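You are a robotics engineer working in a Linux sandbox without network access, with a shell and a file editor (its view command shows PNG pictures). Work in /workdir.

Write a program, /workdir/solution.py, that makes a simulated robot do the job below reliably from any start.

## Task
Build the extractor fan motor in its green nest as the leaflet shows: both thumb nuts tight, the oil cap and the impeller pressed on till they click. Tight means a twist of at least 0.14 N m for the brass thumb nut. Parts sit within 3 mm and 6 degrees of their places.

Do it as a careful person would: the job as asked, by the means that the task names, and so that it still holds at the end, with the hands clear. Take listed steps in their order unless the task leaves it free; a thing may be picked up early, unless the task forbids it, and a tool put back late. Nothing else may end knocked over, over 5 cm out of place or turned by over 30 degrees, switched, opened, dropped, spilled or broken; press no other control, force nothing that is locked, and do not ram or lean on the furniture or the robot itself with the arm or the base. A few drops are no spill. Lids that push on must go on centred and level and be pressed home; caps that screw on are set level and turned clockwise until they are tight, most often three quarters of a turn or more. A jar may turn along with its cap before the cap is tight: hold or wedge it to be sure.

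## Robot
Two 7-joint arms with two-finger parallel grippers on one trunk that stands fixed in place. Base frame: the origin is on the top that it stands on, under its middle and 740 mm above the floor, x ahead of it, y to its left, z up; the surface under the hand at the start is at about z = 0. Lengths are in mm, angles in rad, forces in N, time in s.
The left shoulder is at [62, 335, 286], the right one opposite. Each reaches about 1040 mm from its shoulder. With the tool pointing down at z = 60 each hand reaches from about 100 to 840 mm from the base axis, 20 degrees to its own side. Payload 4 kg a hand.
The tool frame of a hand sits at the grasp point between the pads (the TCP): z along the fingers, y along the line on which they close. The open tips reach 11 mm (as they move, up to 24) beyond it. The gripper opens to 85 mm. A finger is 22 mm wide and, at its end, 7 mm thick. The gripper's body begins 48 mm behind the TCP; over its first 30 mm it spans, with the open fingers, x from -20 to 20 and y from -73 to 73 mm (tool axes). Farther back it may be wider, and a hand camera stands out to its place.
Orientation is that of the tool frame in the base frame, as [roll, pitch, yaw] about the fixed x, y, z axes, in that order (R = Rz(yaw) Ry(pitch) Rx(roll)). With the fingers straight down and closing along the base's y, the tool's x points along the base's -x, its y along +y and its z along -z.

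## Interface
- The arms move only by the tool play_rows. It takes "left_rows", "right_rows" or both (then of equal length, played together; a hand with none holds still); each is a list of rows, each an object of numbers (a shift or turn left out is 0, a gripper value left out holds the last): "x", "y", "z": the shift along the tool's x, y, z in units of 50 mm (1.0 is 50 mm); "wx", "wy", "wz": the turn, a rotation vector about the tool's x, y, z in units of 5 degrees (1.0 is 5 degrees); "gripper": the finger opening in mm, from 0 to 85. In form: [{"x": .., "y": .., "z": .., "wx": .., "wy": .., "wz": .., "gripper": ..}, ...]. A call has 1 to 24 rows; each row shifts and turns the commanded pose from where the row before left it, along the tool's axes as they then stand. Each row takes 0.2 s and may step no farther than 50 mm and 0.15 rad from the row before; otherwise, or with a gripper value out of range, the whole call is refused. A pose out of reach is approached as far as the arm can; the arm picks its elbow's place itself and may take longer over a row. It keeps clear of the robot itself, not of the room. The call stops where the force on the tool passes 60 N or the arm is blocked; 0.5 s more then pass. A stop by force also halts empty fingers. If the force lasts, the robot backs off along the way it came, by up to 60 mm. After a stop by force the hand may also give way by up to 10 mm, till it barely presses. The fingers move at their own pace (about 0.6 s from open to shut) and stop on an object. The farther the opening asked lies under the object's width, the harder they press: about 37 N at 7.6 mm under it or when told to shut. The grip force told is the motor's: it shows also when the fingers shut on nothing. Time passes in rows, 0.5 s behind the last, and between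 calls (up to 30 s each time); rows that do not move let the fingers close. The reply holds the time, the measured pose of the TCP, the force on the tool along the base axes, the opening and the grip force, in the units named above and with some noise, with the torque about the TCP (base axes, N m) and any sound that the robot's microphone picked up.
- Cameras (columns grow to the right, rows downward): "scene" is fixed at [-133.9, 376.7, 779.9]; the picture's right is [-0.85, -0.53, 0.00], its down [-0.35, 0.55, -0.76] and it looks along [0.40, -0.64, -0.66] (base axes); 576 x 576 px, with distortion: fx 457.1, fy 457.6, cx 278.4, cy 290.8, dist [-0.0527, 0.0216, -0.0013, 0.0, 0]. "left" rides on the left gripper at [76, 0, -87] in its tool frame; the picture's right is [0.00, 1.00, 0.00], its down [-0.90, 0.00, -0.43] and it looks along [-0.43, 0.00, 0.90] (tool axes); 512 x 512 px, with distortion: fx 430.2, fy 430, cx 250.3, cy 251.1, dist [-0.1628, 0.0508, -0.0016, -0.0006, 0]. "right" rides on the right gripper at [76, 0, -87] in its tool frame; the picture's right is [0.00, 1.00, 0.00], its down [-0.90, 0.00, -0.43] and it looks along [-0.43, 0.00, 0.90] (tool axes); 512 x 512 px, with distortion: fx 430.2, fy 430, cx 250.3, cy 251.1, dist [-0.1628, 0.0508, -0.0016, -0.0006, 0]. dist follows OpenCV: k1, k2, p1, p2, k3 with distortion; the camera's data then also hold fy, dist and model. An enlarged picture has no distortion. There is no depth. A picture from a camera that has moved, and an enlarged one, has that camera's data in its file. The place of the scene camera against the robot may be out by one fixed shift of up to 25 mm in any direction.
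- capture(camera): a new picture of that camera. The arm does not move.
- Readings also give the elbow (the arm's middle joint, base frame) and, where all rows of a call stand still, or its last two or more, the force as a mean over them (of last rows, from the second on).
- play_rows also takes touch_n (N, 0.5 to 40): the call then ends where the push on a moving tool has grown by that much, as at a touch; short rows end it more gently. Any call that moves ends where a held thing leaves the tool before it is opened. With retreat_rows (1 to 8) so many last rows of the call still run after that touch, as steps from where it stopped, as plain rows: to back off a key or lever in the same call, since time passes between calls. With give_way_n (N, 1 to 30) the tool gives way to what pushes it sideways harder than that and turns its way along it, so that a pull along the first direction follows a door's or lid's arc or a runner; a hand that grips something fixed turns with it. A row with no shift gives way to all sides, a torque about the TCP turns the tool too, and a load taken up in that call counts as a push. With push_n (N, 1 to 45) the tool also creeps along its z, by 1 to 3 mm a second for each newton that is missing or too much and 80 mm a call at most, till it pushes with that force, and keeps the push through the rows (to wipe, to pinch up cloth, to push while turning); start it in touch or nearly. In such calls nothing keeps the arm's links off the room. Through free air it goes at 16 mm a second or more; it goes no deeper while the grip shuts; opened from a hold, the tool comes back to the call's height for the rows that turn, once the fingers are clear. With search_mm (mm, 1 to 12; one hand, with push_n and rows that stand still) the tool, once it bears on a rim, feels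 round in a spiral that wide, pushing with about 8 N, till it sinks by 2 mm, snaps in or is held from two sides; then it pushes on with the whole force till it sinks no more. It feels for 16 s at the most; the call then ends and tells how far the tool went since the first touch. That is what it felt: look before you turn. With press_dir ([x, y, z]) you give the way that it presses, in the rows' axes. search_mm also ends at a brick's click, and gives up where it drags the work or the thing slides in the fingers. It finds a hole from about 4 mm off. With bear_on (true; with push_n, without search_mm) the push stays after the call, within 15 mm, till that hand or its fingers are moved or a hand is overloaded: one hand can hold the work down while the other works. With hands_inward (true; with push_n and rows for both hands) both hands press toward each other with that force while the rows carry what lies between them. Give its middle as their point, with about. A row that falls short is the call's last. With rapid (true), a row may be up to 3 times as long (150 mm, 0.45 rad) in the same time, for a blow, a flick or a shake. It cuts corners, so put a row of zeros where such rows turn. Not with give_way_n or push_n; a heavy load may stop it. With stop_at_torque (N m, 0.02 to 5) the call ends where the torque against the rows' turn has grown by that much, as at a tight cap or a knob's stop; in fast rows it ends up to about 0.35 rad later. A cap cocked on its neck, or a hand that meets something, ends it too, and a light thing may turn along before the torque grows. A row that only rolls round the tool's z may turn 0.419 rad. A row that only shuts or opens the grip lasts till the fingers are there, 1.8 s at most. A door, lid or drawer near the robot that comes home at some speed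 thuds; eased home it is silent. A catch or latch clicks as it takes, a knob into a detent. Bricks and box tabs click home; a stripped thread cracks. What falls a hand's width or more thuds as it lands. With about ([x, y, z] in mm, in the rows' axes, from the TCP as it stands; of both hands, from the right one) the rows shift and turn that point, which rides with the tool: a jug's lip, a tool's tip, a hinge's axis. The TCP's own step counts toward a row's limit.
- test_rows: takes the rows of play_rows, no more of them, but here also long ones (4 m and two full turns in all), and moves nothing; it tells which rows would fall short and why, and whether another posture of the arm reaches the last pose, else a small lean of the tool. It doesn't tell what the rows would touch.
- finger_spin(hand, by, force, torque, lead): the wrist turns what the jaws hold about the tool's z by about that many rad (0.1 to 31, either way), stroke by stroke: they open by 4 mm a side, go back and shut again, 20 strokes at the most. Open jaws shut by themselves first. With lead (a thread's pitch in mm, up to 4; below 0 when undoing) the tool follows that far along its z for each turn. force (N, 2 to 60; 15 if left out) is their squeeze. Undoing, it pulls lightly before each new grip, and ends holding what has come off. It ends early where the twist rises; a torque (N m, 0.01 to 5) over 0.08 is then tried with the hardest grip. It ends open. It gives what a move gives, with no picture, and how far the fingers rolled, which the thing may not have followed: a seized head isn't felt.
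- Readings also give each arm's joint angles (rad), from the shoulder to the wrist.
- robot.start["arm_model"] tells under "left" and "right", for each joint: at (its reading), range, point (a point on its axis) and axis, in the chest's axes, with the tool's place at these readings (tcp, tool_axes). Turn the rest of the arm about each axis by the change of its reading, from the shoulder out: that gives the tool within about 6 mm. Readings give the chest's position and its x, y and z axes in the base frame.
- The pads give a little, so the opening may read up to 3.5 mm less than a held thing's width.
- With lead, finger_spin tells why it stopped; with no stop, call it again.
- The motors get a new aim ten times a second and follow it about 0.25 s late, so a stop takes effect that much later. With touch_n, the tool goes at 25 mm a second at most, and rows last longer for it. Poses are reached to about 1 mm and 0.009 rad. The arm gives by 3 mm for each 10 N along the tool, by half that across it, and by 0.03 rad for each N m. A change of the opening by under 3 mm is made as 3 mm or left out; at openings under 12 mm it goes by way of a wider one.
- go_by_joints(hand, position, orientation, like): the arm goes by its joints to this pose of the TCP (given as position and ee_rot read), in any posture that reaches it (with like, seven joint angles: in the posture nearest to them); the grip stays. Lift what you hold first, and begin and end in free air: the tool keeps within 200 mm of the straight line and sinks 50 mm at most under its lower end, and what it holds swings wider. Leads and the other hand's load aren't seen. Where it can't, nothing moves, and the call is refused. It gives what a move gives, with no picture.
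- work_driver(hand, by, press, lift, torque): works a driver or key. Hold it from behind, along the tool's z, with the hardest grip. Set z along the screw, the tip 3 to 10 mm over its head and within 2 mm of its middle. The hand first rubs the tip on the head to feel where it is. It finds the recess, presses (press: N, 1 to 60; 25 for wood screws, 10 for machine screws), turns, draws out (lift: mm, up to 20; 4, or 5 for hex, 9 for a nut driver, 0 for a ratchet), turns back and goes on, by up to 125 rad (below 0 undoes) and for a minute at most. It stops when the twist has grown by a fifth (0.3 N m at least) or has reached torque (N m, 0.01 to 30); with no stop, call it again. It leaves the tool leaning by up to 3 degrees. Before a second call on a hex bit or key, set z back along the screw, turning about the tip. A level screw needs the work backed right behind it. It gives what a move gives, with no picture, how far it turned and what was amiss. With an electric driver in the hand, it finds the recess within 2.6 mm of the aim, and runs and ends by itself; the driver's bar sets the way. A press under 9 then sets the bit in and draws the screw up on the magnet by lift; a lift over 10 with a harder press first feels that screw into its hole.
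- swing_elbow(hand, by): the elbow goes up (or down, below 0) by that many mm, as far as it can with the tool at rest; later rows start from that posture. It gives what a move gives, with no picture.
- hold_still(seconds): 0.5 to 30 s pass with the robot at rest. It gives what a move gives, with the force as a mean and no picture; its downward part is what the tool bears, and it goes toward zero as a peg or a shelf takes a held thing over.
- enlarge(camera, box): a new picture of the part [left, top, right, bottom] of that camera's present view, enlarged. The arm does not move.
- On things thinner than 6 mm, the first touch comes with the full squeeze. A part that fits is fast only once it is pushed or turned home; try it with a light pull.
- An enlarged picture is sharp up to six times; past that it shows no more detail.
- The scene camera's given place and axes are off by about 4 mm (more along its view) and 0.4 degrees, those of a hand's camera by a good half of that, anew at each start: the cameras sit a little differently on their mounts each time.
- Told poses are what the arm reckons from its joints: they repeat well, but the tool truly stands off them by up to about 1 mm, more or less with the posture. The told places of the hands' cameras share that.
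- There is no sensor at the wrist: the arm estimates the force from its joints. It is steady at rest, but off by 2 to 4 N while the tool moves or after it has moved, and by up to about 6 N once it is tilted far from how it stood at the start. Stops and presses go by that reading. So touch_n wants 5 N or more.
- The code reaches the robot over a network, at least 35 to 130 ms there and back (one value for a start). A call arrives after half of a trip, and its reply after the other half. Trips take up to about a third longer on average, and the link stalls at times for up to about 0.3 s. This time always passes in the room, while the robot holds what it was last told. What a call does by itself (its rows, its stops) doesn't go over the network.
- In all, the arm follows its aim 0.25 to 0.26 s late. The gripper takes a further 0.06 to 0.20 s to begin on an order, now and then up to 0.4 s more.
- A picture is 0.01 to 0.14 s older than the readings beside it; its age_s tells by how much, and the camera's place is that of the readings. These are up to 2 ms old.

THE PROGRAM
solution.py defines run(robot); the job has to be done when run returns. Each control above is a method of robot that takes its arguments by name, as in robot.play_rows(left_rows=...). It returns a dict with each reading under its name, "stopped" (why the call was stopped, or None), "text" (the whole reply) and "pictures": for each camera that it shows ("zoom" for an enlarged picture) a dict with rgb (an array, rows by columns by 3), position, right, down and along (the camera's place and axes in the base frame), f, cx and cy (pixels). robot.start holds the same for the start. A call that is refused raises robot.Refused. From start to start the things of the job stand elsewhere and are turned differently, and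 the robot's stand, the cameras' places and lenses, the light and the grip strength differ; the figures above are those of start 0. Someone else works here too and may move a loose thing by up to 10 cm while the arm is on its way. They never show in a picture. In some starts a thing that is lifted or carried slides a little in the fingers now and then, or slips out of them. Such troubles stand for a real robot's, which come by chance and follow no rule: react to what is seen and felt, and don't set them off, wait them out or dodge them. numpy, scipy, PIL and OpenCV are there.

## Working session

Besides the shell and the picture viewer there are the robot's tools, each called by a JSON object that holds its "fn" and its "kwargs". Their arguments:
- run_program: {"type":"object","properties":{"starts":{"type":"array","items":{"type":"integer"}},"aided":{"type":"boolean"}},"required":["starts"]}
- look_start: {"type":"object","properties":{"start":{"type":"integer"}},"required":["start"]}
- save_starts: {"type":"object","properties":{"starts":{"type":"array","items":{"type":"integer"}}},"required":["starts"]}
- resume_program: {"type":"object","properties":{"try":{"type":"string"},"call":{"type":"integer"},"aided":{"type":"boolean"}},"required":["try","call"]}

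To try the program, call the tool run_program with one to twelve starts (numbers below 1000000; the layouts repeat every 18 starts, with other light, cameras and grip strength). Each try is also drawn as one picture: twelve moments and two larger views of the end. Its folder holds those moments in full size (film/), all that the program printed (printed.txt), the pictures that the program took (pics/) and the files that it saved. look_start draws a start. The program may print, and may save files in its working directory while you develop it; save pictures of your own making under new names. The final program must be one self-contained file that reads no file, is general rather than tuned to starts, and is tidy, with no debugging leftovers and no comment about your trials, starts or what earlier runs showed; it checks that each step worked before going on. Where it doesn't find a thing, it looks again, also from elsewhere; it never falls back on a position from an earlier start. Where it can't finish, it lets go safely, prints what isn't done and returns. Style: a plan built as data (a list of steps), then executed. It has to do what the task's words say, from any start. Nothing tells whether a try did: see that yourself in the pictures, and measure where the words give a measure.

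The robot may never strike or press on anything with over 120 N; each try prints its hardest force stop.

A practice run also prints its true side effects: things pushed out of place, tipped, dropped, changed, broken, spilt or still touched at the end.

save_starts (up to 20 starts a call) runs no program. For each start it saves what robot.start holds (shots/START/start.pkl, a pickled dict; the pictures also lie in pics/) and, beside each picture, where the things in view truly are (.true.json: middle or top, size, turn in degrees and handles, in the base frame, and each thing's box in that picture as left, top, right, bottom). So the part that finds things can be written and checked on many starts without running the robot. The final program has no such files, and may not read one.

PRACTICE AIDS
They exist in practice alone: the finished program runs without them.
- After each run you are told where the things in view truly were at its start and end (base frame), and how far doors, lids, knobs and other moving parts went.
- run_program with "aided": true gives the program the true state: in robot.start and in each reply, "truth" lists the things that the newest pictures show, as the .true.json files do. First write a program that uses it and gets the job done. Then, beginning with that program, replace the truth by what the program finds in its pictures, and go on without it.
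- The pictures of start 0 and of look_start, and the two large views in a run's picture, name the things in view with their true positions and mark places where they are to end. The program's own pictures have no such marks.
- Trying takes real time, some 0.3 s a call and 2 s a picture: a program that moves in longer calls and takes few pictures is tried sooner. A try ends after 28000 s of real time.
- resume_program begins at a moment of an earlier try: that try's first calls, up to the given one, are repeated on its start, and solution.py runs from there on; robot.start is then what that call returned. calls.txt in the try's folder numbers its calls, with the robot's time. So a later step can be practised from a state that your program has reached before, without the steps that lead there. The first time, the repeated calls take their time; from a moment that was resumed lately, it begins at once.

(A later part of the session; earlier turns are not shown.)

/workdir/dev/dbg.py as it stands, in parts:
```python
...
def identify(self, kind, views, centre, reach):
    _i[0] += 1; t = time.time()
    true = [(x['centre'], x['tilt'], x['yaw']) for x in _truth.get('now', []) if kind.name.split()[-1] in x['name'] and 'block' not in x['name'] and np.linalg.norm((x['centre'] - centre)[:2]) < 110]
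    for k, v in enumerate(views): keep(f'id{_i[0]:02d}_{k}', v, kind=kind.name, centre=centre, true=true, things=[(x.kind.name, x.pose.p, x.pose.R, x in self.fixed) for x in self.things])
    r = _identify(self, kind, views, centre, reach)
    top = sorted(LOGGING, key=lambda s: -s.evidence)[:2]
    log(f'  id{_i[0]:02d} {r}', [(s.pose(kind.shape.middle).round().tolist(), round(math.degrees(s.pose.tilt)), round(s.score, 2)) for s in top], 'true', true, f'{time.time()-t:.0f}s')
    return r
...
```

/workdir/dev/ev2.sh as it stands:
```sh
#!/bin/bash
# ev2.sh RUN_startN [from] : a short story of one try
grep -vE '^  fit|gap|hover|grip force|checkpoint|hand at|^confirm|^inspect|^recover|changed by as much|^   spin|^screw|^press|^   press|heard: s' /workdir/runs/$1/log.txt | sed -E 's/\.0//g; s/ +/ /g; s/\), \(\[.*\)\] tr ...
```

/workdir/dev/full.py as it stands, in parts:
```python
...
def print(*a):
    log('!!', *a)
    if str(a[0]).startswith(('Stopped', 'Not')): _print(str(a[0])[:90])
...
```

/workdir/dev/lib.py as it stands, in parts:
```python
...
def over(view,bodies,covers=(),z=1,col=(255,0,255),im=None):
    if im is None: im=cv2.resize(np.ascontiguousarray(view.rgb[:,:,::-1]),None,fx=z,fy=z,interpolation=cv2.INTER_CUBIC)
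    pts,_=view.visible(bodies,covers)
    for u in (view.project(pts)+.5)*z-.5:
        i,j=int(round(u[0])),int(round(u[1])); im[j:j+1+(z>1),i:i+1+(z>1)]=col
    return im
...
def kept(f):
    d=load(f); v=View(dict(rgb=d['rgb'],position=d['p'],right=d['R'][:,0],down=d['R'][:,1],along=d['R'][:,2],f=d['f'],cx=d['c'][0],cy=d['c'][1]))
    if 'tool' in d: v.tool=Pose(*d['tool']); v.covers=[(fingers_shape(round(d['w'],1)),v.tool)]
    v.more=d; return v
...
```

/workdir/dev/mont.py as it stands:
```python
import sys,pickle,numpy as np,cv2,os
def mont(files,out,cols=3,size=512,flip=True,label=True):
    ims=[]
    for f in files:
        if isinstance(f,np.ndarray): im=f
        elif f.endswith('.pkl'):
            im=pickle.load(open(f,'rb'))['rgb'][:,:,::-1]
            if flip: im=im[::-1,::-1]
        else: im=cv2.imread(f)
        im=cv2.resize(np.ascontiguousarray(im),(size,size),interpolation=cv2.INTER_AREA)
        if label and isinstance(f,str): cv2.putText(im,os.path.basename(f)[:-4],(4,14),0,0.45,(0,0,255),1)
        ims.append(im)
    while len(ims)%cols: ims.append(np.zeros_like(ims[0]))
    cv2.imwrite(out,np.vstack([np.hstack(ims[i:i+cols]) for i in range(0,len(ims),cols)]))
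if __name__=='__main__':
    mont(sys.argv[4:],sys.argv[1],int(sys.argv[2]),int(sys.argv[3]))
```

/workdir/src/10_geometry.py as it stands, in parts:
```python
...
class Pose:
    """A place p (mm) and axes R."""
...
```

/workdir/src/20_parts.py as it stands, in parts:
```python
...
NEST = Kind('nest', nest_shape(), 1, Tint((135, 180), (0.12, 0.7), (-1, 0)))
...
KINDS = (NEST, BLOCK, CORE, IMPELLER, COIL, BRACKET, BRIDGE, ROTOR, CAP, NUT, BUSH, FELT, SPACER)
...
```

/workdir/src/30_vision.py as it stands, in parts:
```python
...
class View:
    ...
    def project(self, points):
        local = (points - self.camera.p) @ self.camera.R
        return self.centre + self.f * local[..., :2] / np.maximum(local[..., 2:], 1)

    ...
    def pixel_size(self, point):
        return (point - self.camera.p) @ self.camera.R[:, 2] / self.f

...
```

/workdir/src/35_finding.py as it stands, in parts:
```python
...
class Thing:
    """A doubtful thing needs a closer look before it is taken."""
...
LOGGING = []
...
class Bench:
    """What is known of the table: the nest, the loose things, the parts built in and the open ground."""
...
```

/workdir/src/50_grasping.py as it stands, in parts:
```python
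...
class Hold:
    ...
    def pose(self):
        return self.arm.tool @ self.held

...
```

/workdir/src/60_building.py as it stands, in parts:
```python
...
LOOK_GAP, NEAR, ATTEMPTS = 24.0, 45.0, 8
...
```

{"fn": "run_program", "kwargs": {"starts": [5,21,46,24,27], "aided": true}}

```text
start 5: the program ran to its end; ended at 2648 s after 1270 calls; force stops 0; side effects: none; picture: runs/033_start5/film.png
truly, at the start (base frame, mm): studded bracket middle [277.0, -209.0, 36.0], turned 66.0 degrees; bronze bush middle [485.0, -297.0, 9.0], turned 93.0 degrees; stator core middle [201.0, -428.0, 8.0], turned -131.0 degrees; field coil middle [355.0, -246.0, 17.0], turned 9.0 degrees; small cage rotor middle [340.0, -510.0, 48.0], turned -70.0 degrees; shaft spacer middle [417.0, -277.0, 5.0], turned -59.0 degrees; bridge bracket middle [332.0, -569.0, 14.0], turned 10.0 degrees; bronze bush middle [286.0, -350.0, 9.0], turned -16.0 degrees; felt oil ring middle [189.0, -577.0, 4.0], turned -129.0 degrees; brass thumb nut middle [465.0, -482.0, 10.0], turned -21.0 degrees; brass thumb nut middle [100.0, -572.0, 10.0], turned 144.0 degrees; oil cap middle [107.0, -470.0, 10.0], turned 80.0 degrees; impeller middle [513.0, -495.0, 12.0], turned -91.0 degrees; domed wire guard middle [405.0, -23.0, 30.0], turned -90.0 degrees; push-on retainer middle [250.0, -6.0, 8.0], turned -90.0 degrees; centre cap middle [250.0, -80.0, 10.0], turned -90.0 degrees
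truly, at the end (base frame, mm): studded bracket middle [375.0, -405.0, 46.0], turned 90.0 degrees; bronze bush middle [392.0, -381.0, 63.0], turned 162.0 degrees; stator core middle [388.0, -404.0, 44.0], turned -89.0 degrees; field coil middle [417.0, -403.0, 46.0], turned -89.0 degrees; small cage rotor middle [376.0, -404.0, 64.0], turned -1.0 degrees; shaft spacer middle [375.0, -404.0, 60.0], turned -69.0 degrees; bridge bracket middle [376.0, -404.0, 65.0], turned -89.0 degrees; felt oil ring middle [189.0, -577.0, 4.0], turned -129.0 degrees; brass thumb nut middle [375.0, -373.0, 81.0], turned -39.0 degrees; brass thumb nut middle [375.0, -437.0, 81.0], turned 115.0 degrees; oil cap middle [107.0, -470.0, 10.0], turned 80.0 degrees; impeller middle [513.0, -495.0, 12.0], turned -91.0 degrees; push-on retainer middle [250.0, 135.0, 8.0], turned -90.0 degrees; push-on retainer middle [250.0, 88.0, 8.0], turned -90.0 degrees
Stopped: the upper bush could not be built in.
Not built in: upper bush, felt ring, oil cap, impeller.

start 21: the program ran to its end; ended at 4561 s after 2705 calls; force stops 0; side effects: none; picture: runs/033_start21/film.png
truly, at the start (base frame, mm): studded bracket middle [148.0, -13.0, 36.0], turned 46.0 degrees; bronze bush middle [271.0, -252.0, 9.0], turned 53.0 degrees; stator core middle [302.0, -47.0, 8.0], turned 164.0 degrees; field coil middle [155.0, -247.0, 17.0], turned 86.0 degrees; small cage rotor middle [541.0, 30.0, 48.0], turned -87.0 degrees; shaft spacer middle [494.0, -208.0, 5.0], turned 98.0 degrees; bridge bracket middle [162.0, -390.0, 14.0], turned -10.0 degrees; bronze bush middle [514.0, -242.0, 9.0], turned 93.0 degrees; felt oil ring middle [411.0, -372.0, 4.0], turned -12.0 degrees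; brass thumb nut middle [187.0, -330.0, 10.0], turned -97.0 degrees; brass thumb nut middle [330.0, -267.0, 10.0], turned -113.0 degrees; oil cap middle [363.0, -335.0, 10.0], turned 156.0 degrees; impeller middle [505.0, -324.0, 12.0], turned -149.0 degrees; domed wire guard middle [405.0, 177.0, 30.0], turned -90.0 degrees; centre cap middle [250.0, 120.0, 10.0], turned -90.0 degrees; rotor block middle [520.0, -155.0, 10.0], turned -90.0 degrees
truly, at the end (base frame, mm): studded bracket middle [375.0, -205.0, 46.0], turned -90.0 degrees; stator core middle [388.0, -205.0, 44.0], turned -90.0 degrees; field coil middle [416.0, -206.0, 46.0], turned -90.0 degrees; small cage rotor middle [2.0, -201.0, 14.0], turned 176.0 degrees; shaft spacer middle [494.0, -208.0, 5.0], turned 98.0 degrees; bridge bracket middle [162.0, -390.0, 14.0], turned -10.0 degrees; bronze bush middle [514.0, -242.0, 9.0], turned 93.0 degrees; felt oil ring middle [411.0, -372.0, 4.0], turned -12.0 degrees; brass thumb nut middle [187.0, -330.0, 10.0], turned -97.0 degrees; brass thumb nut middle [330.0, -269.0, 10.0], turned -115.0 degrees; oil cap middle [363.0, -335.0, 10.0], turned 156.0 degrees; impeller middle [505.0, -324.0, 12.0], turned -149.0 degrees; domed wire guard middle [405.0, 177.0, 30.0], turned -90.0 degrees; push-on retainer middle [250.0, 194.0, 8.0], turned -90.0 degrees; centre cap middle [250.0, 120.0, 10.0], turned -90.0 degrees; small fan motor middle [561.0, 270.0, 60.0], turned -90.0 degrees
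Stopped: the rotor could not be built in.
Not built in: rotor, spacer, bridge bracket, first thumb nut, second thumb nut, upper bush

start 46: the program ran to its end; ended at 1690 s after 965 calls; force stops 0; side effects: none; picture: runs/033_start46/film.png
truly, at the start (base frame, mm): studded bracket middle [206.0, -378.0, 36.0], turned -143.0 degrees; bronze bush middle [259.0, -567.0, 9.0], turned -14.0 degrees; stator core middle [438.0, -591.0, 8.0], turned 159.0 degrees; field coil middle [416.0, -360.0, 17.0], turned 121.0 degrees; small cage rotor middle [323.0, -365.0, 48.0], turned 5.0 degrees; shaft spacer middle [246.0, -618.0, 5.0], turned 117.0 degrees; bridge bracket middle [45.0, -639.0, 14.0], turned 118.0 degrees; bronze bush middle [210.0, -293.0, 9.0], turned -36.0 degrees; felt oil ring middle [97.0, -547.0, 4.0], turned -23.0 degrees; brass thumb nut middle [511.0, -716.0, 10.0], turned -89.0 degrees; brass thumb nut middle [210.0, -536.0, 10.0], turned 109.0 degrees; oil cap middle [222.0, -714.0, 10.0], turned 141.0 degrees; impeller middle [419.0, -710.0, 12.0], turned -105.0 degrees; cabin fan leaflet middle [679.0, 55.0, 133.0], turned -90.0 degrees; rotor block middle [470.0, -505.0, 10.0], turned -90.0 degrees; small fan motor middle [511.0, -80.0, 60.0], turned -90.0 degrees
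truly, at the end (base frame, mm): studded bracket middle [161.0, -621.0, 6.0], turned 159.0 degrees; bronze bush middle [259.0, -567.0, 9.0], turned -14.0 degrees; stator core middle [438.0, -591.0, 8.0], turned 159.0 degrees; field coil middle [416.0, -360.0, 17.0], turned 121.0 degrees; small cage rotor middle [323.0, -365.0, 48.0], turned 5.0 degrees; shaft spacer middle [246.0, -618.0, 5.0], turned 117.0 degrees; bridge bracket middle [45.0, -639.0, 14.0], turned 118.0 degrees; bronze bush middle [150.0, -233.0, 9.0], turned -32.0 degrees; felt oil ring middle [97.0, -547.0, 4.0], turned -23.0 degrees; brass thumb nut middle [511.0, -716.0, 10.0], turned -89.0 degrees; brass thumb nut middle [210.0, -536.0, 10.0], turned 109.0 degrees; oil cap middle [222.0, -714.0, 10.0], turned 141.0 degrees; impeller middle [419.0, -710.0, 12.0], turned -105.0 degrees; dished wire guard middle [355.0, 283.0, 27.0], turned -90.0 degrees; propeller vane middle [524.0, 255.0, 18.0], turned 0.0 degrees; vane rack middle [513.0, 255.0, 10.0], turned -90.0 degrees
Stopped: the studded bracket could not be built in.
Not built in: studded bracket, lower bush, stator core, field coil, rotor, spacer, bridge

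start 24: the program ran to its end; ended at 1255 s after 745 calls; force stops 0; side effects: none; picture: runs/033_start24/film.png
truly, at the start (base frame, mm): studded bracket middle [283.0, -88.0, 36.0], turned 68.0 degrees; bronze bush middle [249.0, -376.0, 9.0], turned 117.0 degrees; stator core middle [371.0, -90.0, 8.0], turned -114.0 degrees; field coil middle [205.0, -224.0, 17.0], turned -121.0 degrees; small cage rotor middle [539.0, -158.0, 48.0], turned -35.0 degrees; shaft spacer middle [286.0, -292.0, 5.0], turned -177.0 degrees; bridge bracket middle [386.0, -208.0, 14.0], turned 40.0 degrees; bronze bush middle [120.0, -412.0, 9.0], turned 148.0 degrees; felt oil ring middle [479.0, -353.0, 4.0], turned -178.0 degrees; brass thumb nut middle [355.0, -448.0, 10.0], turned -178.0 degrees; brass thumb nut middle [555.0, -355.0, 10.0], turned -25.0 degrees; oil cap middle [151.0, -352.0, 10.0], turned 103.0 degrees; impeller middle [532.0, -440.0, 12.0], turned -167.0 degrees; chrome trim ring middle [565.0, 60.0, 5.0], turned -90.0 degrees; domed wire guard middle [405.0, 77.0, 30.0], turned -90.0 degrees; small fan motor middle [561.0, 170.0, 60.0], turned -90.0 degrees
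truly, at the end (base frame, mm): studded bracket middle [375.0, -305.0, 46.0], turned 90.0 degrees; stator core middle [387.0, -305.0, 44.0], turned -89.0 degrees; field coil middle [416.0, -304.0, 46.0], turned -89.0 degrees; small cage rotor middle [375.0, -305.0, 64.0], turned -49.0 degrees; bridge bracket middle [375.0, -305.0, 65.0], turned -89.0 degrees; brass thumb nut middle [375.0, -337.0, 81.0], turned 100.0 degrees; brass thumb nut middle [375.0, -273.0, 81.0], turned -146.0 degrees; oil cap middle [375.0, -305.0, 89.0], turned 162.0 degrees; impeller middle [374.0, -306.0, 111.0], turned -161.0 degrees; domed wire guard middle [405.0, 77.0, 30.0], turned -90.0 degrees

start 27: the program ran to its end; ended at 1367 s after 787 calls; force stops 0; side effects: pole nut on the floor; picture: runs/033_start27/film.png
truly, at the start (base frame, mm): studded bracket middle [73.0, -241.0, 36.0], turned -173.0 degrees; bronze bush middle [430.0, -21.0, 9.0], turned 151.0 degrees; stator core middle [297.0, 2.0, 8.0], turned 95.0 degrees; field coil middle [381.0, 86.0, 17.0], turned 115.0 degrees; small cage rotor middle [254.0, -253.0, 48.0], turned 0.0 degrees; shaft spacer middle [310.0, -315.0, 5.0], turned -59.0 degrees; bridge bracket middle [184.0, -72.0, 14.0], turned -46.0 degrees; bronze bush middle [396.0, -286.0, 9.0], turned -142.0 degrees; felt oil ring middle [374.0, -27.0, 4.0], turned 75.0 degrees; brass thumb nut middle [146.0, -261.0, 10.0], turned 1.0 degrees; brass thumb nut middle [352.0, -338.0, 10.0], turned -139.0 degrees; oil cap middle [220.0, -330.0, 10.0], turned 4.0 degrees; impeller middle [480.0, -250.0, 12.0], turned -102.0 degrees; yellow duster middle [471.0, -728.0, 21.0], its own corners [[562.0, -643.0, 1.0],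 [478.0, -707.0, 2.0], [534.0, -849.0, 1.0], [363.0, -685.0, 1.0]], 25% lying open; extractor motor leaflet middle [660.0, -140.0, 133.0], turned -93.0 degrees; rotor block middle [470.0, -105.0, 10.0], turned -90.0 degrees
truly, at the end (base frame, mm): studded bracket middle [325.0, -155.0, 46.0], turned 91.0 degrees; bronze bush middle [-36.0, 15.0, 9.0], turned 150.0 degrees; stator core middle [338.0, -154.0, 44.0], turned -89.0 degrees; field coil middle [366.0, -154.0, 46.0], turned -89.0 degrees; small cage rotor middle [325.0, -154.0, 64.0], turned -14.0 degrees; shaft spacer middle [325.0, -155.0, 60.0], turned -11.0 degrees; bridge bracket middle [325.0, -154.0, 65.0], turned -89.0 degrees; bronze bush middle [325.0, -154.0, 22.0], turned -148.0 degrees; felt oil ring middle [374.0, -27.0, 4.0], turned 75.0 degrees; brass thumb nut middle [325.0, -187.0, 81.0], turned 123.0 degrees; oil cap middle [220.0, -330.0, 10.0], turned 4.0 degrees; impeller middle [480.0, -250.0, 12.0], turned -102.0 degrees; domed wire guard middle [355.0, 227.0, 30.0], turned -90.0 degrees; push-on retainer middle [200.0, 244.0, 8.0], turned -90.0 degrees; centre cap middle [200.0, 170.0, 10.0], turned -90.0 degrees; chrome trim ring middle [515.0, 210.0, 5.0], turned -90.0 degrees
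Stopped: the second thumb nut could not be built in.
Not built in: second thumb nut, upper bush, felt ring, oil cap, impeller.
```

```bash
cd /workdir; for s in 5 46; do echo "== $s"; dev/ev2.sh 033_start$s | head -90; done
```

```text
== 5
prepare [0s]
 update: new gone [] missing ['thumb nut']
pick studded bracket at [ 279. -208. 34.] tilt 0 right lean 0 w 13.9 open 25.9 [54s]
insert studded bracket [63s]
 forced drop 3 6
!! studded bracket: the right arm was stopped: forced drop
search studded bracket [ 340. -286. 45.] [67s]
 update: new [] gone [] missing ['studded bracket', 'thumb nut']
 id01 True [([327, -260, 36], 30, 0.59) true [([325, -261, 35], 31, 46)] 10s
 truth {('studded bracket', 325, -261, 35, 31), ('bridge bracket', 332, -569, 14, 0)}
pick studded bracket at [ 327. -260. 36.] tilt 30 right lean 3 w 13.9 open 25.9 [90s]
insert studded bracket [98s]
 OK studded bracket 0.68
pick bronze bush at [ 288. -350. 7.] tilt 0 right lean 10 w 17.9 open 29.9 [110s]
insert lower bush [115s]
 OK lower bush 0.84
pick stator core at [ 203. -428. 7.] tilt 0 right lean 18 w 78 open 85 [128s]
insert stator core [134s]
 OK stator core 0.78
pick field coil at [ 356. -245. 16.] tilt 0 right lean 0 w 40.1 open 52.1 [151s]
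insert field coil [157s]
 forced drop 8 11
!! field coil: the right arm was stopped: forced drop
search field coil [ 406. -365. 107.] [161s]
 update: new [] gone [] missing ['field coil', 'thumb nut']
 id02 False [([373, -290, 24], 51, 0.29) true [([369, -292, 19], 90, -14)] 11s
 id03 False [([379, -475, 42], 56, 0.22) true [] 20s
 id04 False [([422, -449, 33], 87, 0.26) true [] 19s
 id05 False [([420, -356, 34], 91, 0.32) true [([369, -292, 19], 90, -14)] 28s
 update: new [('field coil', [371, -291, 18], 89)] gone [] missing ['thumb nut']
 id06 False [([371, -289, 19], 100, 0.4) true [([369, -292, 19], 90, -14)] 15s
 id07 False [([250, -69, 24], 95, 0.15) true [] 21s
 id08 False [([32, -266, 26], 120, 0.18) true [] 9s
 id09 False [([536, -332, 28], 45, 0.12) true [] 14s
 id10 False [([418, -356, 34], 95, 0.28) true [([369, -292, 19], 90, -14)] 32s
 id11 False [([423, -356, 37], 85, 0.28) true [] 23s
 id12 False [([418, -397, 30], 71, 0.23) true [] 30s
 id13 False [([422, -332, 27], 90, 0.24) true [([369, -292, 19], 90, -14)] 10s
 id14 False [([419, -406, 16], 111, 0.26) true [] 23s
 id15 False [([324, -412, 28], 122, 0.19) true [([369, -292, 19], 90, -14)] 19s
 id16 False [([572, -352, 21], 117, 0.14) true [] 12s
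 id17 False [([335, -278, 20], 144, 0.15) true [([369, -292, 19], 90, -14)] 10s
 id18 False [([345, -489, 28], 86, 0.18) true [] 17s
 id19 False [([576, -337, 29], 131, 0.1) true [] 14s
 id20 False [([488, -488, 28], 86, 0.19) true [] 10s
 id21 False [([380, -259, 27], 105, 0.16) true [([369, -292, 19], 90, -14)] 12s
 truth {('field coil', 369, -292, 19, 90)}
search field coil [ 389. -405. 19.] [763s]
 update: new [('field coil', [371, -290, 17], 92)] gone [] missing ['thumb nut']
 id22 False [] true [([369, -292, 19], 90, -14)] 11s
 id23 False [([379, -476, 44], 56, 0.2) true [] 18s
 id24 False [([423, -453, 28], 155, 0.22) true [] 19s
 id25 False [([245, -704, 26], 16, 0.25) true [] 9s
 id26 False [([417, -400, 27], 3, 0.21) true [] 38s
 id27 True [([371, -289, 19], 100, 0.42) true [([369, -292, 19], 90, -14)] 12s
pick field coil at [ 371. -289. 19.] tilt 100 right lean 55 w 52.5 open 64.5 [991s]
lay_down [1002s]
 id28 True [([341, -261, 17], 180, 0.57) true [([339, -262, 17], 180, -135)] 10s
pick field coil at [ 341. -261. 17.] tilt 180 right lean 135 w 52.5 open 64.5 [1064s]
!! field coil: the field coil is no longer where it was
search field coil [ 341. -261. 17.] [1083s]
 update: new [('field coil', [306, -298, 17], 0)] gone [] missing ['thumb nut']
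 id29 True [([306, -298, 17], 179, 0.51) true [([305, -299, 17], 180, -135)] 9s
 truth {('field coil', 305, -299, 17, 180)}
drag field coil at [ 306. -298. 17.] tilt 179 [1107s]
 id30 True [([330, -275, 18], 180, 0.53) true [([328, -276, 17], 180, -133)] 9s
drag field coil at [ 330. -275. 18.] tilt 180 [1135s]
 id31 True [([360, -263, 17], 180, 0.56) true [([358, -264, 17], 180, -133)] 9s
pick field coil at [ 360. -263. 17.] tilt 180 right lean 135 w 52.5 open 64.5 [1170s]
lay_down [1183s]
 id32 True [([502, -420, 19], 90, 0.55) true [([500, -421, 19], 90, 180)] 9s
pick field coil at [ 502. -420. 19.] tilt 90 right lean 55 w 40.1 open 46.1 [1210s]
search field coil [ 502. -420. 19.] [1219s]
 update: new [('field coil', [502, -420, 19], 93)] gone [] missing ['thumb nut']
 id33 True [([502, -420, 19], 90, 0.57) true [([500, -421, 19], 90, 180)] 8s
 truth {('field coil', 500, -421, 19, 90)}
pick field coil at [ 502. -420. 19.] tilt 90 right lean 55 w 40.1 open 46.1 [1244s]
search field coil [ 502. -420. 19.] [1254s]
 id34 False [([502, -418, 19], 99, 0.38) true [([500, -421, 19], 90, 180)] 8s
 id35 True [([502, -420, 20], 89, 0.57) true [([500, -421, 19], 90, 180)] 9s
pick field coil at [ 502. -420. 20.] tilt 89 right lean 54 w 40.1 open 46.1 [1295s]
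lay_down [1307s]
 id36 True [([341, -261, 18], 0, 0.55) true [([339, -262, 17], 0, 23)] 8s
pick field coil at [ 341. -261. 18.] tilt 0 right lean 0 w 40.1 open 52.1 [1337s]
insert field coil [1346s]
 OK field coil 0.61
pick rotor at [ 342. -509. 47.] tilt 0 right lean 0 w 6 open 18 [1368s]
insert rotor [1376s]
 forced drop 2 5
!! rotor: the right arm was stopped: forced drop
== 46
prepare [0s]
 update: new gone [] missing []
pick studded bracket at [ 203. -378. 37.] tilt 0 right lean 18 w 13.9 open 19.9 [48s]
insert studded bracket [57s]
 forced drop 4 7
!! studded bracket: the right arm was stopped: forced drop
search studded bracket [ 246. -436. 120.] [60s]
 update: new [('studded bracket', [267, -408, 8], 97)] gone ['bronze bush'] missing ['bronze bush']
 id01 True [([266, -408, 6], 97, 0.56) true [([269, -408, 6], 96, -108)] 10s
 truth {('bridge bracket', 45, -639, 14, 0), ('studded bracket', 269, -408, 6, 96)}
pick studded bracket at [ 266. -408. 6.] tilt 97 right lean 87 w 13.9 open 25.9 [84s]
lay_down [92s]
 id02 True [([158, -620, 7], 98, 0.51) true [([160, -621, 6], 96, 178)] 9s
pick studded bracket at [ 158. -620. 7.] tilt 98 right lean 98 w 13.9 open 25.9 [119s]
lay_down [127s]
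 id03 True [([159, -620, 6], 97, 0.51) true [([161, -621, 6], 96, 159)] 7s
pick studded bracket at [ 159. -620. 6.] tilt 97 right lean 97 w 13.9 open 25.9 [148s]
lay_down [156s]
 id04 True [([159, -620, 6], 97, 0.52) true [([161, -621, 6], 96, 158)] 14s
pick studded bracket at [ 159. -620. 6.] tilt 97 right lean 97 w 13.9 open 25.9 [187s]
lay_down [195s]
 id05 True [([159, -620, 7], 98, 0.51) true [([161, -622, 6], 96, 158)] 7s
pick studded bracket at [ 159. -620. 7.] tilt 98 right lean 98 w 13.9 open 25.9 [217s]
lay_down [226s]
 id06 True [([159, -619, 6], 97, 0.51) true [([162, -621, 6], 96, 158)] 8s
pick studded bracket at [ 159. -619. 6.] tilt 97 right lean 97 w 13.9 open 25.9 [247s]
lay_down [257s]
!! studded bracket: the studded bracket will not lie so that it can be taken
 id07 True [([159, -620, 6], 97, 0.51) true [([161, -621, 6], 96, 159)] 9s
pick studded bracket at [ 159. -620. 6.] tilt 97 right lean 97 w 13.9 open 25.9 [283s]
lay_down [292s]
 id08 True [([161, -620, 7], 95, 0.5) true [([162, -622, 6], 96, -180)] 13s
pick studded bracket at [ 161. -620. 7.] tilt 95 right lean 95 w 13.9 open 25.9 [319s]
lay_down [327s]
 id09 True [([160, -619, 7], 97, 0.52) true [([162, -621, 6], 96, -178)] 14s
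pick studded bracket at [ 160. -619. 7.] tilt 97 right lean 97 w 13.9 open 25.9 [359s]
lay_down [367s]
 id10 True [([159, -620, 6], 97, 0.53) true [([161, -621, 6], 96, 159)] 7s
pick studded bracket at [ 159. -620. 6.] tilt 97 right lean 97 w 13.9 open 25.9 [393s]
lay_down [402s]
 id11 True [([159, -620, 6], 98, 0.49) true [([161, -622, 6], 96, 158)] 15s
pick studded bracket at [ 159. -620. 6.] tilt 98 right lean 98 w 13.9 open 25.9 [431s]
lay_down [441s]
 id12 True [([159, -620, 6], 97, 0.51) true [([161, -621, 6], 96, 159)] 9s
pick studded bracket at [ 159. -620. 6.] tilt 97 right lean 97 w 13.9 open 25.9 [465s]
lay_down [474s]
 id13 True [([160, -620, 6], 97, 0.52) true [([162, -621, 6], 96, 158)] 7s
pick studded bracket at [ 160. -620. 6.] tilt 97 right lean 97 w 13.9 open 25.9 [497s]
lay_down [506s]
 id14 True [([159, -621, 7], 97, 0.51) true [([161, -622, 6], 96, 157)] 13s
pick studded bracket at [ 159. -621. 7.] tilt 97 right lean 97 w 13.9 open 25.9 [535s]
lay_down [544s]
 id15 True [([160, -620, 7], 97, 0.49) true [([162, -621, 6], 96, 159)] 7s
pick studded bracket at [ 160. -620. 7.] tilt 97 right lean 97 w 13.9 open 25.9 [570s]
lay_down [579s]
 id16 True [([160, -620, 6], 97, 0.51) true [([162, -621, 6], 96, 159)] 7s
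pick studded bracket at [ 160. -620. 6.] tilt 97 right lean 97 w 13.9 open 25.9 [604s]
lay_down [614s]
 id17 True [([160, -620, 6], 97, 0.51) true [([162, -622, 6], 96, 158)] 7s
pick studded bracket at [ 160. -620. 6.] tilt 97 right lean 97 w 13.9 open 25.9 [637s]
lay_down [648s]
 id18 True [([160, -620, 6], 98, 0.52) true [([162, -621, 6], 96, 159)] 7s
pick studded bracket at [ 160. -620. 6.] tilt 98 right lean 98 w 13.9 open 25.9 [671s]
lay_down [681s]
 id19 True [([159, -620, 6], 97, 0.51) true [([161, -621, 6], 96, 158)] 11s
pick studded bracket at [ 159. -620. 6.] tilt 97 right lean 97 w 13.9 open 25.9 [713s]
lay_down [723s]
 id20 True [([159, -620, 6], 97, 0.52) true [([162, -621, 6], 96, 158)] 11s
pick studded bracket at [ 159. -620. 6.] tilt 97 right lean 97 w 13.9 open 25.9 [749s]
lay_down [758s]
 id21 True [([159, -620, 6], 97, 0.53) true [([161, -622, 6], 96, 158)] 11s
pick studded bracket at [ 159. -620. 6.] tilt 97 right lean 97 w 13.9 open 25.9 [785s]
lay_down [795s]
 id22 True [([160, -620, 7], 97, 0.51) true [([162, -621, 6], 96, 159)] 8s
pick studded bracket at [ 160. -620. 7.] tilt 97 right lean 97 w 13.9 open 25.9 [818s]
lay_down [828s]
 id23 True [([159, -620, 7], 97, 0.51) true [([161, -621, 6], 96, 158)] 7s
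pick studded bracket at [ 159. -620. 7.] tilt 97 right lean 97 w 13.9 open 25.9 [853s]
lay_down [863s]
 id24 True [([160, -619, 7], 97, 0.51) true [([162, -620, 6], 96, -179)] 11s
pick studded bracket at [ 160. -619. 7.] tilt 97 right lean 97 w 13.9 open 25.9 [890s]
lay_down [901s]
 id25 True [([159, -619, 7], 97, 0.51) true [([162, -621, 6], 96, 158)] 10s
pick studded bracket at [ 159. -619. 7.] tilt 97 right lean 97 w 13.9 open 25.9 [930s]
lay_down [940s]
 id26 True [([159, -620, 6], 97, 0.52) true [([162, -622, 6], 96, 159)] 9s
pick studded bracket at [ 159. -620. 6.] tilt 97 right lean 97 w 13.9 open 25.9 [966s]
lay_down [975s]
 id27 True [([160, -619, 6], 97, 0.5) true [([162, -621, 6], 96, 159)] 7s
pick studded bracket at [ 160. -619. 6.] tilt 97 right lean 97 w 13.9 open 25.9 [998s]
```

```bash
cd /workdir && sed -i 's/^grep -vE .^  fit|gap/grep -vE '"'"'^  fit|False.*true \\[\\] |^!!.*forced drop|   truth|^search|gap/' dev/ev2.sh && echo "== 5"; dev/ev2.sh 033_start5 | sed -n '/^pick rotor/,$p' | head -70
```

```text
== 5
pick rotor at [ 342. -509. 47.] tilt 0 right lean 0 w 6 open 18 [1368s]
insert rotor [1376s]
 forced drop 2 5
 update: new [('rotor', [288, -457, 13], 89)] gone [] missing ['thumb nut']
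 id37 True [([288, -457, 13], 90, 0.46) true [([285, -458, 14], 90, -133)] 5s
pick rotor at [ 288. -457. 13.] tilt 90 right lean 100 w 6 open 18 [1402s]
lay_down [1411s]
 id38 True [([343, -261, 14], 90, 0.49) true [([341, -263, 14], 90, -34)] 4s
pick rotor at [ 343. -261. 14.] tilt 90 right lean 55 w 6 open 12 [1431s]
insert rotor [1440s]
 OK rotor 0.79
pick shaft spacer at [ 420. -276. 4.] tilt 0 right lean 0 w 12 open 24 [1462s]
insert spacer [1469s]
 OK spacer 0.82
pick bridge bracket at [ 334. -569. 13.] tilt 0 right lean 0 w 23.6 open 35.6 [1491s]
insert bridge bracket [1497s]
 update: new [('bridge bracket', [337, -565, 13], 0)] gone [] missing ['thumb nut']
 id39 True [([336, -565, 13], 0, 0.67) true [([335, -566, 14], 0, 6)] 7s
pick bridge bracket at [ 336. -565. 13.] tilt 0 right lean 0 w 23.6 open 35.6 [1520s]
insert bridge bracket [1529s]
 OK bridge bracket 0.68
pick thumb nut at [ 101. -572. 9.] tilt 0 right lean 10 w 20 open 32 [1550s]
lay_down [1558s]
pick thumb nut at [ 280. -560. 10.] tilt 0 right lean 0 w 20 open 32 [1565s]
insert first thumb nut [1570s]
 t=1544.3 t the wrist rose to the torque asked for
 OK first thumb nut 0.75
 update: new [('thumb nut', [354, -426, 10], 0)] gone [] missing []
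 id40 False [([396, -405, 20], 81, 0) true [([375, -437, 81], 0, 115)] 9s
 id41 True [([468, -482, 11], 90, 0.47) true [([465, -482, 10], 90, -21), ([375, -437, 81], 0, 115)] 5s
pick thumb nut at [ 468. -482. 11.] tilt 90 right lean 55 w 20 open 26 [1755s]
lay_down [1765s]
 id42 True [([322, -542, 11], 1, 0.67) true [([320, -541, 10], 0, -10)] 3s
pick thumb nut at [ 322. -542. 11.] tilt 1 right lean 0 w 20 open 32 [1790s]
 t=1637.4 row 5 (right hand): the held thing left the tool
!! second thumb nut: the right arm was stopped: stopped in row 5 (right hand): the held thing left the tool; the commanded pose is
 update: new [('thumb nut', [323, -536, 10], 0)] gone [] missing []
 id43 True [([323, -536, 11], 1, 0.68) true [([321, -536, 10], 0, 1)] 3s
pick thumb nut at [ 323. -536. 11.] tilt 1 right lean 0 w 20 open 32 [1814s]
insert second thumb nut [1822s]
 forced drop 15 18
 in place 06 [-09 07 -0.1 ]
 update: new [] gone [] missing ['thumb nut']
 id47 True [([377, -382, 81], 12, 0.59) true [([376, -383, 81], 12, -14), ([375, -437, 81], 0, 115)] 10s
pick thumb nut at [ 377. -382. 81.] tilt 12 right lean 0 w 20 open 26 [1883s]
insert second thumb nut [1892s]
 t=1856.4 t the wrist rose to the torque asked for
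 OK second thumb nut 0.63
pick bronze bush at [ 487. -296. 9.] tilt 0 right lean 0 w 17.9 open 29.9 [2029s]
insert upper bush [2037s]
 forced drop 13 16
 in place 0.14 [ 0.29 -0.26 0.15]
 update: new [] gone [] missing ['bronze bush']
 id49 True [([618, -244, 10], 89, 0.41) true [] 3s
pick bronze bush at [ 618. -244. 10.] tilt 89 left lean 44 w 17.9 open 23.9 [2071s]
!! upper bush: the bronze bush is no longer where it was
 id64 False [([416, -393, 69], 92, 0.16) true [([390, -390, 68], 148, 167), ([376, -404, 22], 0, 21)] 6s
 id67 False [([407, -326, 9], 72, 0.17) true [([390, -390, 68], 148, 167)] 3s
 id68 False [([425, -427, 26], 98, 0.19) true [([390, -390, 68], 148, 167), ([376, -404, 22], 0, 21)] 6s
 id70 True [([392, -389, 69], 148, 0.53) true [([390, -390, 68], 148, 167), ([376, -404, 22], 0, 21)] 9s
drag bronze bush at [ 392. -389. 69.] tilt 148 [2328s]
 id71 True [([392, -389, 68], 147, 0.51) true [([391, -390, 68], 148, 167), ([376, -404, 22], 0, 21)] 9s
drag bronze bush at [ 392. -389. 68.] tilt 147 [2365s]
 id72 True [([393, -389, 68], 144, 0.43) true [([391, -390, 68], 148, 167), ([376, -404, 22], 0, 21)] 9s
drag bronze bush at [ 393. -389. 68.] tilt 144 [2405s]
 id73 True [([392, -389, 68], 147, 0.46) true [([390, -389, 68], 149, 168), ([376, -404, 22], 0, 21)] 9s
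drag bronze bush at [ 392. -389. 68.] tilt 147 [2445s]
 id74 True [([392, -388, 68], 147, 0.53) true [([391, -389, 68], 148, 174), ([376, -404, 22], 0, 21)] 9s
drag bronze bush at [ 392. -388. 68.] tilt 147 [2482s]
 id75 True [([393, -388, 68], 145, 0.47) true [([391, -389, 68], 147, 177), ([376, -404, 22], 0, 21)] 10s
```

```bash
cd /workdir && echo "== 24"; dev/ev2.sh 033_start24 1 110 | grep -vE '^insert|tilt 0 [a-z]* lean 0'
```

```text
== 24
prepare [0s]
 update: new gone [] missing []
 OK studded bracket 0.79
pick bronze bush at [ 249. -379. 9.] tilt 0 left lean 10 w 17.9 open 29.9 [79s]
 forced drop 2 5
 update: new [('bronze bush', [252, -379, 9], 0)] gone [] missing []
 id01 True [([251, -379, 9], 0, 0.78) true [([252, -376, 9], 0, 129)] 6s
pick bronze bush at [ 251. -379. 9.] tilt 0 right lean 10 w 17.9 open 29.9 [112s]
 OK lower bush 0.87
 OK stator core 0.81
pick field coil at [ 206. -226. 17.] tilt 0 right lean 26 w 40.1 open 52.1 [157s]
lay_down [164s]
 t=189.3 row 8 (right hand): the held thing left the tool
!! field coil: the right arm was stopped: stopped in row 8 (right hand): the held thing left the tool; the com
 update: new [] gone [] missing ['field coil']
 id02 True [([283, -224, 17], 47, 0.68) true [([283, -222, 17], 47, -123)] 20s
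pick field coil at [ 283. -224. 17.] tilt 47 right lean 37 w 40.1 open 52.1 [200s]
lay_down [209s]
 id03 True [([299, -161, 17], 0, 0.63) true [([299, -159, 17], 0, 23)] 11s
 forced drop 17 20
 in place 0.22 [-05 -0.63 10.22]
 update: new [] gone ['thumb nut'] missing ['field coil', 'thumb nut']
 id07 True [([420, -308, 66], 12, 0.61) true [([420, -305, 65], 12, -91)] 42s
pick field coil at [ 420. -308. 66.] tilt 12 right lean 0 w 40.1 open 52.1 [373s]
 OK field coil 0.57
 OK rotor 0.74
pick shaft spacer at [ 286. -294. 5.] tilt 0 right lean 35 w 12 open 24 [439s]
lay_down [447s]
 OK spacer 0.83
 OK bridge bracket 0.69
 forced drop 7 10
 update: new [] gone [] missing ['thumb nut']
 id08 True [([523, -313, 11], 90, 0.54) true [([523, -310, 10], 90, -151)] 6s
 id09 True [([354, -451, 11], 0, 0.73) true [([355, -448, 10], 0, -178)] 4s
 t=672.4 t the wrist rose to the torque asked for
 OK first thumb nut 0.75
pick thumb nut at [ 523. -313. 11.] tilt 90 right lean 55 w 20 open 32 [706s]
lay_down [715s]
 id10 True [([481, -161, 12], 0, 0.72) true [([481, -158, 10], 0, -161)] 3s
 t=817.3 t the wrist rose to the torque asked for
 OK second thumb nut 0.76
pick bronze bush at [ 119. -414. 9.] tilt 0 right lean 35 w 17.9 open 29.9 [874s]
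lay_down [881s]
 forced drop 5 8
 update: new [('bronze bush', [326, -266, 10], 178)] gone [] missing []
 id11 True [([326, -266, 9], 180, 0.6) true [([375, -305, 22], 0, -137), ([325, -263, 9], 180, 119)] 14s
pick bronze bush at [ 326. -266. 9.] tilt 180 right lean 180 w 12.2 open 18.2 [989s]
lay_down [1010s]
 id12 True [([320, -161, 10], 180, 0.67) true [([319, -159, 9], 180, 123)] 3s
pick bronze bush at [ 320. -161. 10.] tilt 180 right lean 145 w 17.9 open 29.9 [1051s]
lay_down [1068s]
 id13 True [([342, -102, 9], 72, 0.58) true [([341, -99, 8], 71, -127)] 2s
pick bronze bush at [ 342. -102. 9.] tilt 72 right lean 54 w 17.9 open 29.9 [1094s]
lay_down [1104s]
 id14 True [([341, -102, 10], 1, 0.8) true [([340, -100, 9], 0, -132)] 3s
pick bronze bush at [ 341. -102. 10.] tilt 1 right lean 0 w 17.9 open 29.9 [1127s]
 OK upper bush 0.91
 OK felt ring 0.77
pick oil cap at [ 151. -355. 10.] tilt 0 right lean 35 w 24.8 open 36.8 [1197s]
lay_down [1204s]
 update: new [] gone [] missing ['oil cap']
 id15 True [([366, -216, 13], 90, 0.66) true [([366, -214, 13], 90, 87)] 6s
pick oil cap at [ 366. -216. 13.] tilt 90 right lean 55 w 24.8 open 30.8 [1251s]
lay_down [1262s]
 id16 True [([381, -142, 10], 0, 0.82) true [([380, -139, 10], 0, 132)] 5s
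 OK oil cap 0.81
 OK impeller 0.68
!! The motor is built.
```

```bash
cd /workdir && echo "== 21"; dev/ev2.sh 033_start21 1 120 | grep -vE '^insert|tilt 0 [a-z]* lean 0' | head -60;  echo "== 27"; dev/ev2.sh 033_start27 1 120 | grep -vE '^insert|tilt 0 [a-z]* lean 0' | head -70
```

```text
== 21
prepare [0s]
 update: new gone [] missing []
 forced drop 18 21
 in place 0.19 [0.41 0.54 4.39]
 update: new [] gone ['thumb nut'] missing ['studded bracket', 'thumb nut']
 id01 False [([316, -235, 48], 75, 0.13) true [([397, -205, 34], 63, -90)] 12s
 id04 True [([398, -205, 35], 63, 0.59) true [([397, -205, 34], 63, -90)] 9s
pick studded bracket at [ 398. -205. 35.] tilt 63 right lean 53 w 13.9 open 19.9 [154s]
lay_down [162s]
 id05 True [([441, -19, 37], 0, 0.57) true [([441, -19, 36], 0, 0)] 14s
 OK studded bracket 0.75
pick bronze bush at [ 271. -252. 8.] tilt 0 right lean 10 w 17.9 open 29.9 [220s]
 OK lower bush 0.88
 OK stator core 0.76
pick field coil at [ 155. -247. 16.] tilt 0 right lean 35 w 40.1 open 52.1 [264s]
lay_down [271s]
 forced drop 11 14
 update: new [] gone [] missing ['field coil', 'thumb nut']
 update: new [('field coil', [71, -161, 17], 0), ('thumb nut', [330, -267, 9], 0)] gone [] missing []
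 id10 True [([71, -160, 19], 180, 0.63) true [([71, -161, 17], 180, -68)] 14s
pick field coil at [ 71. -160. 19.] tilt 180 right lean 145 w 52.5 open 64.5 [500s]
lay_down [512s]
 id11 True [([320, -41, 19], 90, 0.69) true [([320, -41, 19], 90, -157)] 16s
pick field coil at [320. -41. 19.] tilt 90 right lean 45 w 52.5 open 58.5 [548s]
lay_down [559s]
 id12 True [([300, -60, 18], 1, 0.57) true [([300, -60, 17], 0, 90)] 13s
pick field coil at [300. -60. 18.] tilt 1 right lean 0 w 40.1 open 52.1 [588s]
 OK field coil 0.55
 in place 0.3 [2.21 0.5 8.19]
 update: new [] gone ['thumb nut'] missing ['rotor', 'thumb nut']
 update: new [('thumb nut', [330, -269, 9], 0)] gone [] missing ['rotor']
 update: new [] gone [] missing ['rotor']
!! rotor: no rotor is to be seen
 in place 0.3 [2.38 0.3 8.38]
 in place 0.29 [2.42 0.4 8.4 ]
 in place 0.3 [2.45 0.36 8.24]
 update: new [('thumb nut', [330, -269, 10], 0)] gone [] missing ['rotor']
 in place 0.3 [2.43 0.29 8.24]
 in place 0.3 [2.37 0.58 8.26]
 in place 0.31 [2. 0.21 8.23]
!! Stopped: the rotor could not be built in.
!! Not built in: rotor, spacer, bridge bracket, first thumb nut, second thumb nut, upper bush, felt ring, oil cap, impel
== 27
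prepare [0s]
 update: new gone [] missing []
pick studded bracket at [ 75. -242. 34.] tilt 0 right lean 35 w 13.9 open 25.9 [60s]
lay_down [71s]
 t=91.3 heard: thud
 forced drop 8 11
 update: new [] gone ['thumb nut', 'bronze bush'] missing ['studded bracket', 'thumb nut', 'bronze bush']
 id02 False [([224, -74, 51], 131, 0.16) true [([184, -72, 14], 0, -46)] 10s
 id03 False [([142, -186, 41], 124, 07) true [([184, -72, 14], 0, -46)] 7s
 update: new [('studded bracket', [418, -356, 7], 94), ('bronze bush', [423, -306, 7], 71)] gone [] missing ['thumb nut'
 id05 True [([418, -356, 7], 95, 0.52) true [([416, -354, 6], 96, 174)] 7s
pick studded bracket at [ 418. -356. 7.] tilt 95 right lean 40 w 79.8 open 85 [216s]
lay_down [226s]
 id06 True [([362, -279, 37], 0, 0.56) true [([359, -278, 36], 0, 68)] 8s
 OK studded bracket 0.76
 id07 True [([423, -306, 9], 70, 0.55) true [([420, -304, 8], 70, -175)] 4s
 forced drop 14 17
 in place 0.15 [0.92 0.52 2.92]
 update: new [] gone [] missing ['thumb nut', 'bronze bush']
 id10 False [([370, -369, 11], 114, 0.31) true [([420, -304, 8], 70, -175)] 4s
 id16 False [([-6, 22, 9], 96, 0.38) true [([-36, 15, 9], 90, 150)] 5s
 id24 False [([312, -314, 13], 178, 0.21) true [([420, -304, 8], 70, -175)] 3s
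 id28 False [([437, -301, 6], 71, 0.15)] true [([420, -304, 8], 70, -175)] 3s
pick bronze bush at [ 423. -306. 9.] tilt 70 right lean 15 w 17.9 open 23.9 [659s]
 OK lower bush 0.84
 t=704.1 row 5 (right hand): the held thing left the tool
!! stator core: the right arm was stopped: stopped in row 5 (right hand): the held thing left the tool; the commanded po
 update: new [('stator core', [300, 2, 9], 0)] gone [] missing ['thumb nut', 'bronze bush']
 id31 True [([300, 2, 9], 0, 0.64) true [([298, 2, 8], 0, 95)] 16s
 forced drop 21 24
 in place 0.19 [ 09 0.33 20.68]
 update: new [] gone [] missing ['stator core', 'thumb nut', 'bronze bush']
 id35 True [([340, -123, 31], 18, 0.66) true [([338, -122, 31], 18, -118)] 20s
pick stator core at [ 340. -123. 31.] tilt 18 right lean 10 w 78 open 84 [848s]
 OK stator core 0.71
 OK field coil 0.55
pick rotor at [ 257. -255. 47.] tilt 0 right lean 10 w 6 open 18 [926s]
 OK rotor 0.7
 OK spacer 0.74
 forced drop 15 18
 in place 0.7 [-0.31 0.31 -0.32]
 OK bridge bracket 0.71
pick thumb nut at [ 149. -263. 9.] tilt 0 right lean 35 w 20 open 32 [1021s]
lay_down [1029s]
 t=1050.1 heard: thud, thud
 in place 07 [ 0.63 0.32 -02]
 id36 True [([365, -369, 10], 91, 0.5) true [([363, -367, 10], 90, 77)] 3s
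 id41 True [([17, -334, 19], 90, 0.53) true [] 2s
pick thumb nut at [ 365. -369. 10.] tilt 91 right lean 56 w 20 open 26 [1182s]
lay_down [1192s]
 id42 True [([382, 60, 11], 1, 0.69) true [([379, 61, 10], 0, 128)] 2s
pick thumb nut at [382. 60. 11.] tilt 1 right lean 0 w 20 open 32 [1213s]
 t=1329.6 t the wrist rose to the torque asked for
 OK first thumb nut 0.73
drag thumb nut at [ 17. -334. 19.] tilt 90 [1363s]
!! second thumb nut: the hands cannot get at the thumb nut
drag thumb nut at [ 17. -334. 19.] tilt 90 [1366s]
drag thumb nut at [ 17. -334. 19.] tilt 90 [1369s]
drag thumb nut at [ 17. -334. 19.] tilt 90 [1371s]
drag thumb nut at [ 17. -334. 19.] tilt 90 [1374s]
drag thumb nut at [ 17. -334. 19.] tilt 90 [1377s]
drag thumb nut at [ 17. -334. 19.] tilt 90 [1380s]
drag thumb nut at [ 17. -334. 19.] tilt 90 [1383s]
!! Stopped: the second thumb nut could not be built in.
!! Not built in: second thumb nut, upper bush, felt ring, oil cap, impeller.
```

```bash
cd /workdir && grep -E "see_closely field coil" runs/033_start5/log.txt | cut -c1-120 | head -20; cat > dev/t34.py <<'EOF'
from lib import *
def idviews(run,n): return [kept(f'/workdir/runs/{run}/id{n:02d}_{k}.pkl') for k in range(3)]
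def idbench(V):
    B=Bench([]); K={k.name:k for k in KINDS}
    for n,p,R,fixed in V[0].more['things']:
        t=Thing(K[n],Pose(p,R))
        if K[n] is NEST: B.nest=t
        else: (B.built if fixed else B.loose).append(t)
    return B,K[V[0].more['kind']]
if __name__=='__main__':
  rows=[]
  for a in sys.argv[1:]:
    run,n=a.split(':'); V=idviews(run,int(n)); B,k=idbench(V); t0=time.time(); r=B.identify(k,V,V[0].more['centre'],NEAR)
    top=max(LOGGING,key=lambda s:s.evidence); t=Thing(k,top.pose); print(a,r,t.middle,round(math.degrees(t.pose.tilt)),round(top.score,2),V[0].more['true'],f'{time.time()-t0:.0f}s')
    row=[]
    for v in V:
        u=v.project(t.middle).astype(int); r=int(k.size*.65/v.pixel_size(t.middle))
        for im in (over(v,[t.body],[x.body for x in B.things if np.linalg.norm(x.middle-t.middle)>3],z=2),cv2.resize(v.rgb[:,:,::-1].copy(),None,fx=2,fy=2,interpolation=cv2.INTER_CUBIC))[:2 if v is V[1] else 1]:
            im=cv2.copyMakeBorder(im,600,600,600,600,0); row.append(cv2.resize(im[600+2*(u[1]-r):600+2*(u[1]+r),600+2*(u[0]-r):600+2*(u[0]+r)],(330,330),interpolation=cv2.INTER_AREA))
    rows.append(np.hstack(row))
  cv2.imwrite('/workdir/tmp/m.png',np.vstack(rows))
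EOF
cd dev; OMP_NUM_THREADS=1 python3 t34.py 033_start5:6 033_start5:34 033_start5:70
```

```text
  fit036 see_closely field coil score 0.60 moved [-1.04 -4.05  2.12] turned [ 0.01 -0.04  3.05] at [ 356.79 -254.99    0
  fit037 see_closely field coil score 0.60 moved [0.03 0.03 0.06] turned [ 0.05 -0.23  0.05] at [ 356.89 -254.94    1.  
  fit055 see_closely field coil score 0.37 moved [-2.16  0.93  1.15] turned [ 0.11  0.02 -0.55] at [ 365.   -305.54   16
  fit056 see_closely field coil score 0.47 moved [-0.02 -0.14 -0.49] turned [ 3.22 -1.12  0.08] at [ 365.07 -305.48   15
  fit078 see_closely field coil score 0.12 moved [-4.37 -3.04  0.51] turned [-0.04  0.06 -2.75] at [ 340.48 -268.43   34
  fit079 see_closely field coil score 0.14 moved [-0.49  0.59  0.29] turned [-0.01  0.91 -0.48] at [ 340.23 -267.87   35
  fit080 see_closely field coil score 0.61 moved [-0.15  0.34  0.76] turned [-0.24  0.08  0.02] at [ 310.31 -301.55   34
  fit081 see_closely field coil score 0.63 moved [-0.08 -0.03 -0.05] turned [-0.38  0.26  0.05] at [ 310.31 -301.46   34
  fit082 see_closely field coil score 0.64 moved [-0.34  0.89  0.17] turned [-0.06  0.08  0.05] at [ 333.55 -278.06   34
  fit083 see_closely field coil score 0.66 moved [ 0.   -0.01  0.1 ] turned [-0.14  0.4  -0.  ] at [ 333.67 -278.02   34
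  fit084 see_closely field coil score 0.55 moved [-3.65  0.6   0.4 ] turned [0.12 0.05 0.15] at [ 360.82 -266.3    34.21
  fit085 see_closely field coil score 0.57 moved [-0.13  0.12  0.12] turned [0.68 0.74 0.01] at [ 360.91 -266.38   34.23
  fit088 see_closely field coil score 0.49 moved [-2.25  1.73 -0.07] turned [ 0.02 -0.32 -0.53] at [ 499.41 -435.38   12
  fit089 see_closely field coil score 0.54 moved [0.05 0.29 0.12] turned [ 0.04 -0.65  0.4 ] at [ 499.64 -435.08   13.08
  fit091 see_closely field coil score 0.50 moved [-2.06  1.93  0.27] turned [ 0.04 -0.32 -0.55] at [ 499.46 -435.23   13
  fit092 see_closely field coil score 0.54 moved [0.05 0.23 0.13] turned [ 0.12 -0.6   0.38] at [ 499.69 -434.99   13.21
  fit094 see_closely field coil score 0.53 moved [-2.43  1.63 -0.27] turned [ 0.04 -0.01 -0.02] at [ 499.48 -435.28   12
  fit095 see_closely field coil score 0.53 moved [0.02 0.17 0.  ] turned [-0.21  0.    0.07] at [ 499.52 -435.13   13.04
  fit097 see_closely field coil score 0.61 moved [-2.33  0.61 -0.13] turned [ 0.02 -0.02 -0.2 ] at [ 341.24 -265.74    1
  fit098 see_closely field coil score 0.61 moved [ 0.02 -0.   -0.02] turned [ 0.1  -0.07  0.02] at [ 341.27 -265.71    1
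033_start5:6 False [ 371.41 -289.2    18.81] 100 0.4 [([369.0, -292.0, 19.0], 90, -14.0)] 10s
033_start5:34 False [ 501.84 -417.7    19.25] 99 0.38 [([500.0, -421.0, 19.0], 90, 180.0)] 10s
033_start5:70 True [ 392.23 -389.31   68.57] 148 0.53 [([390.0, -390.0, 68.0], 148, 167.0), ([376.0, -404.0, 22.0], 0, 21.0)] 11s/workdir/src/35_finding.py:326: RuntimeWarning: overflow encountered in multiply
  depth = cv2.distanceTransform(unknown, cv2.DIST_L2, 5) * self.CELL
```

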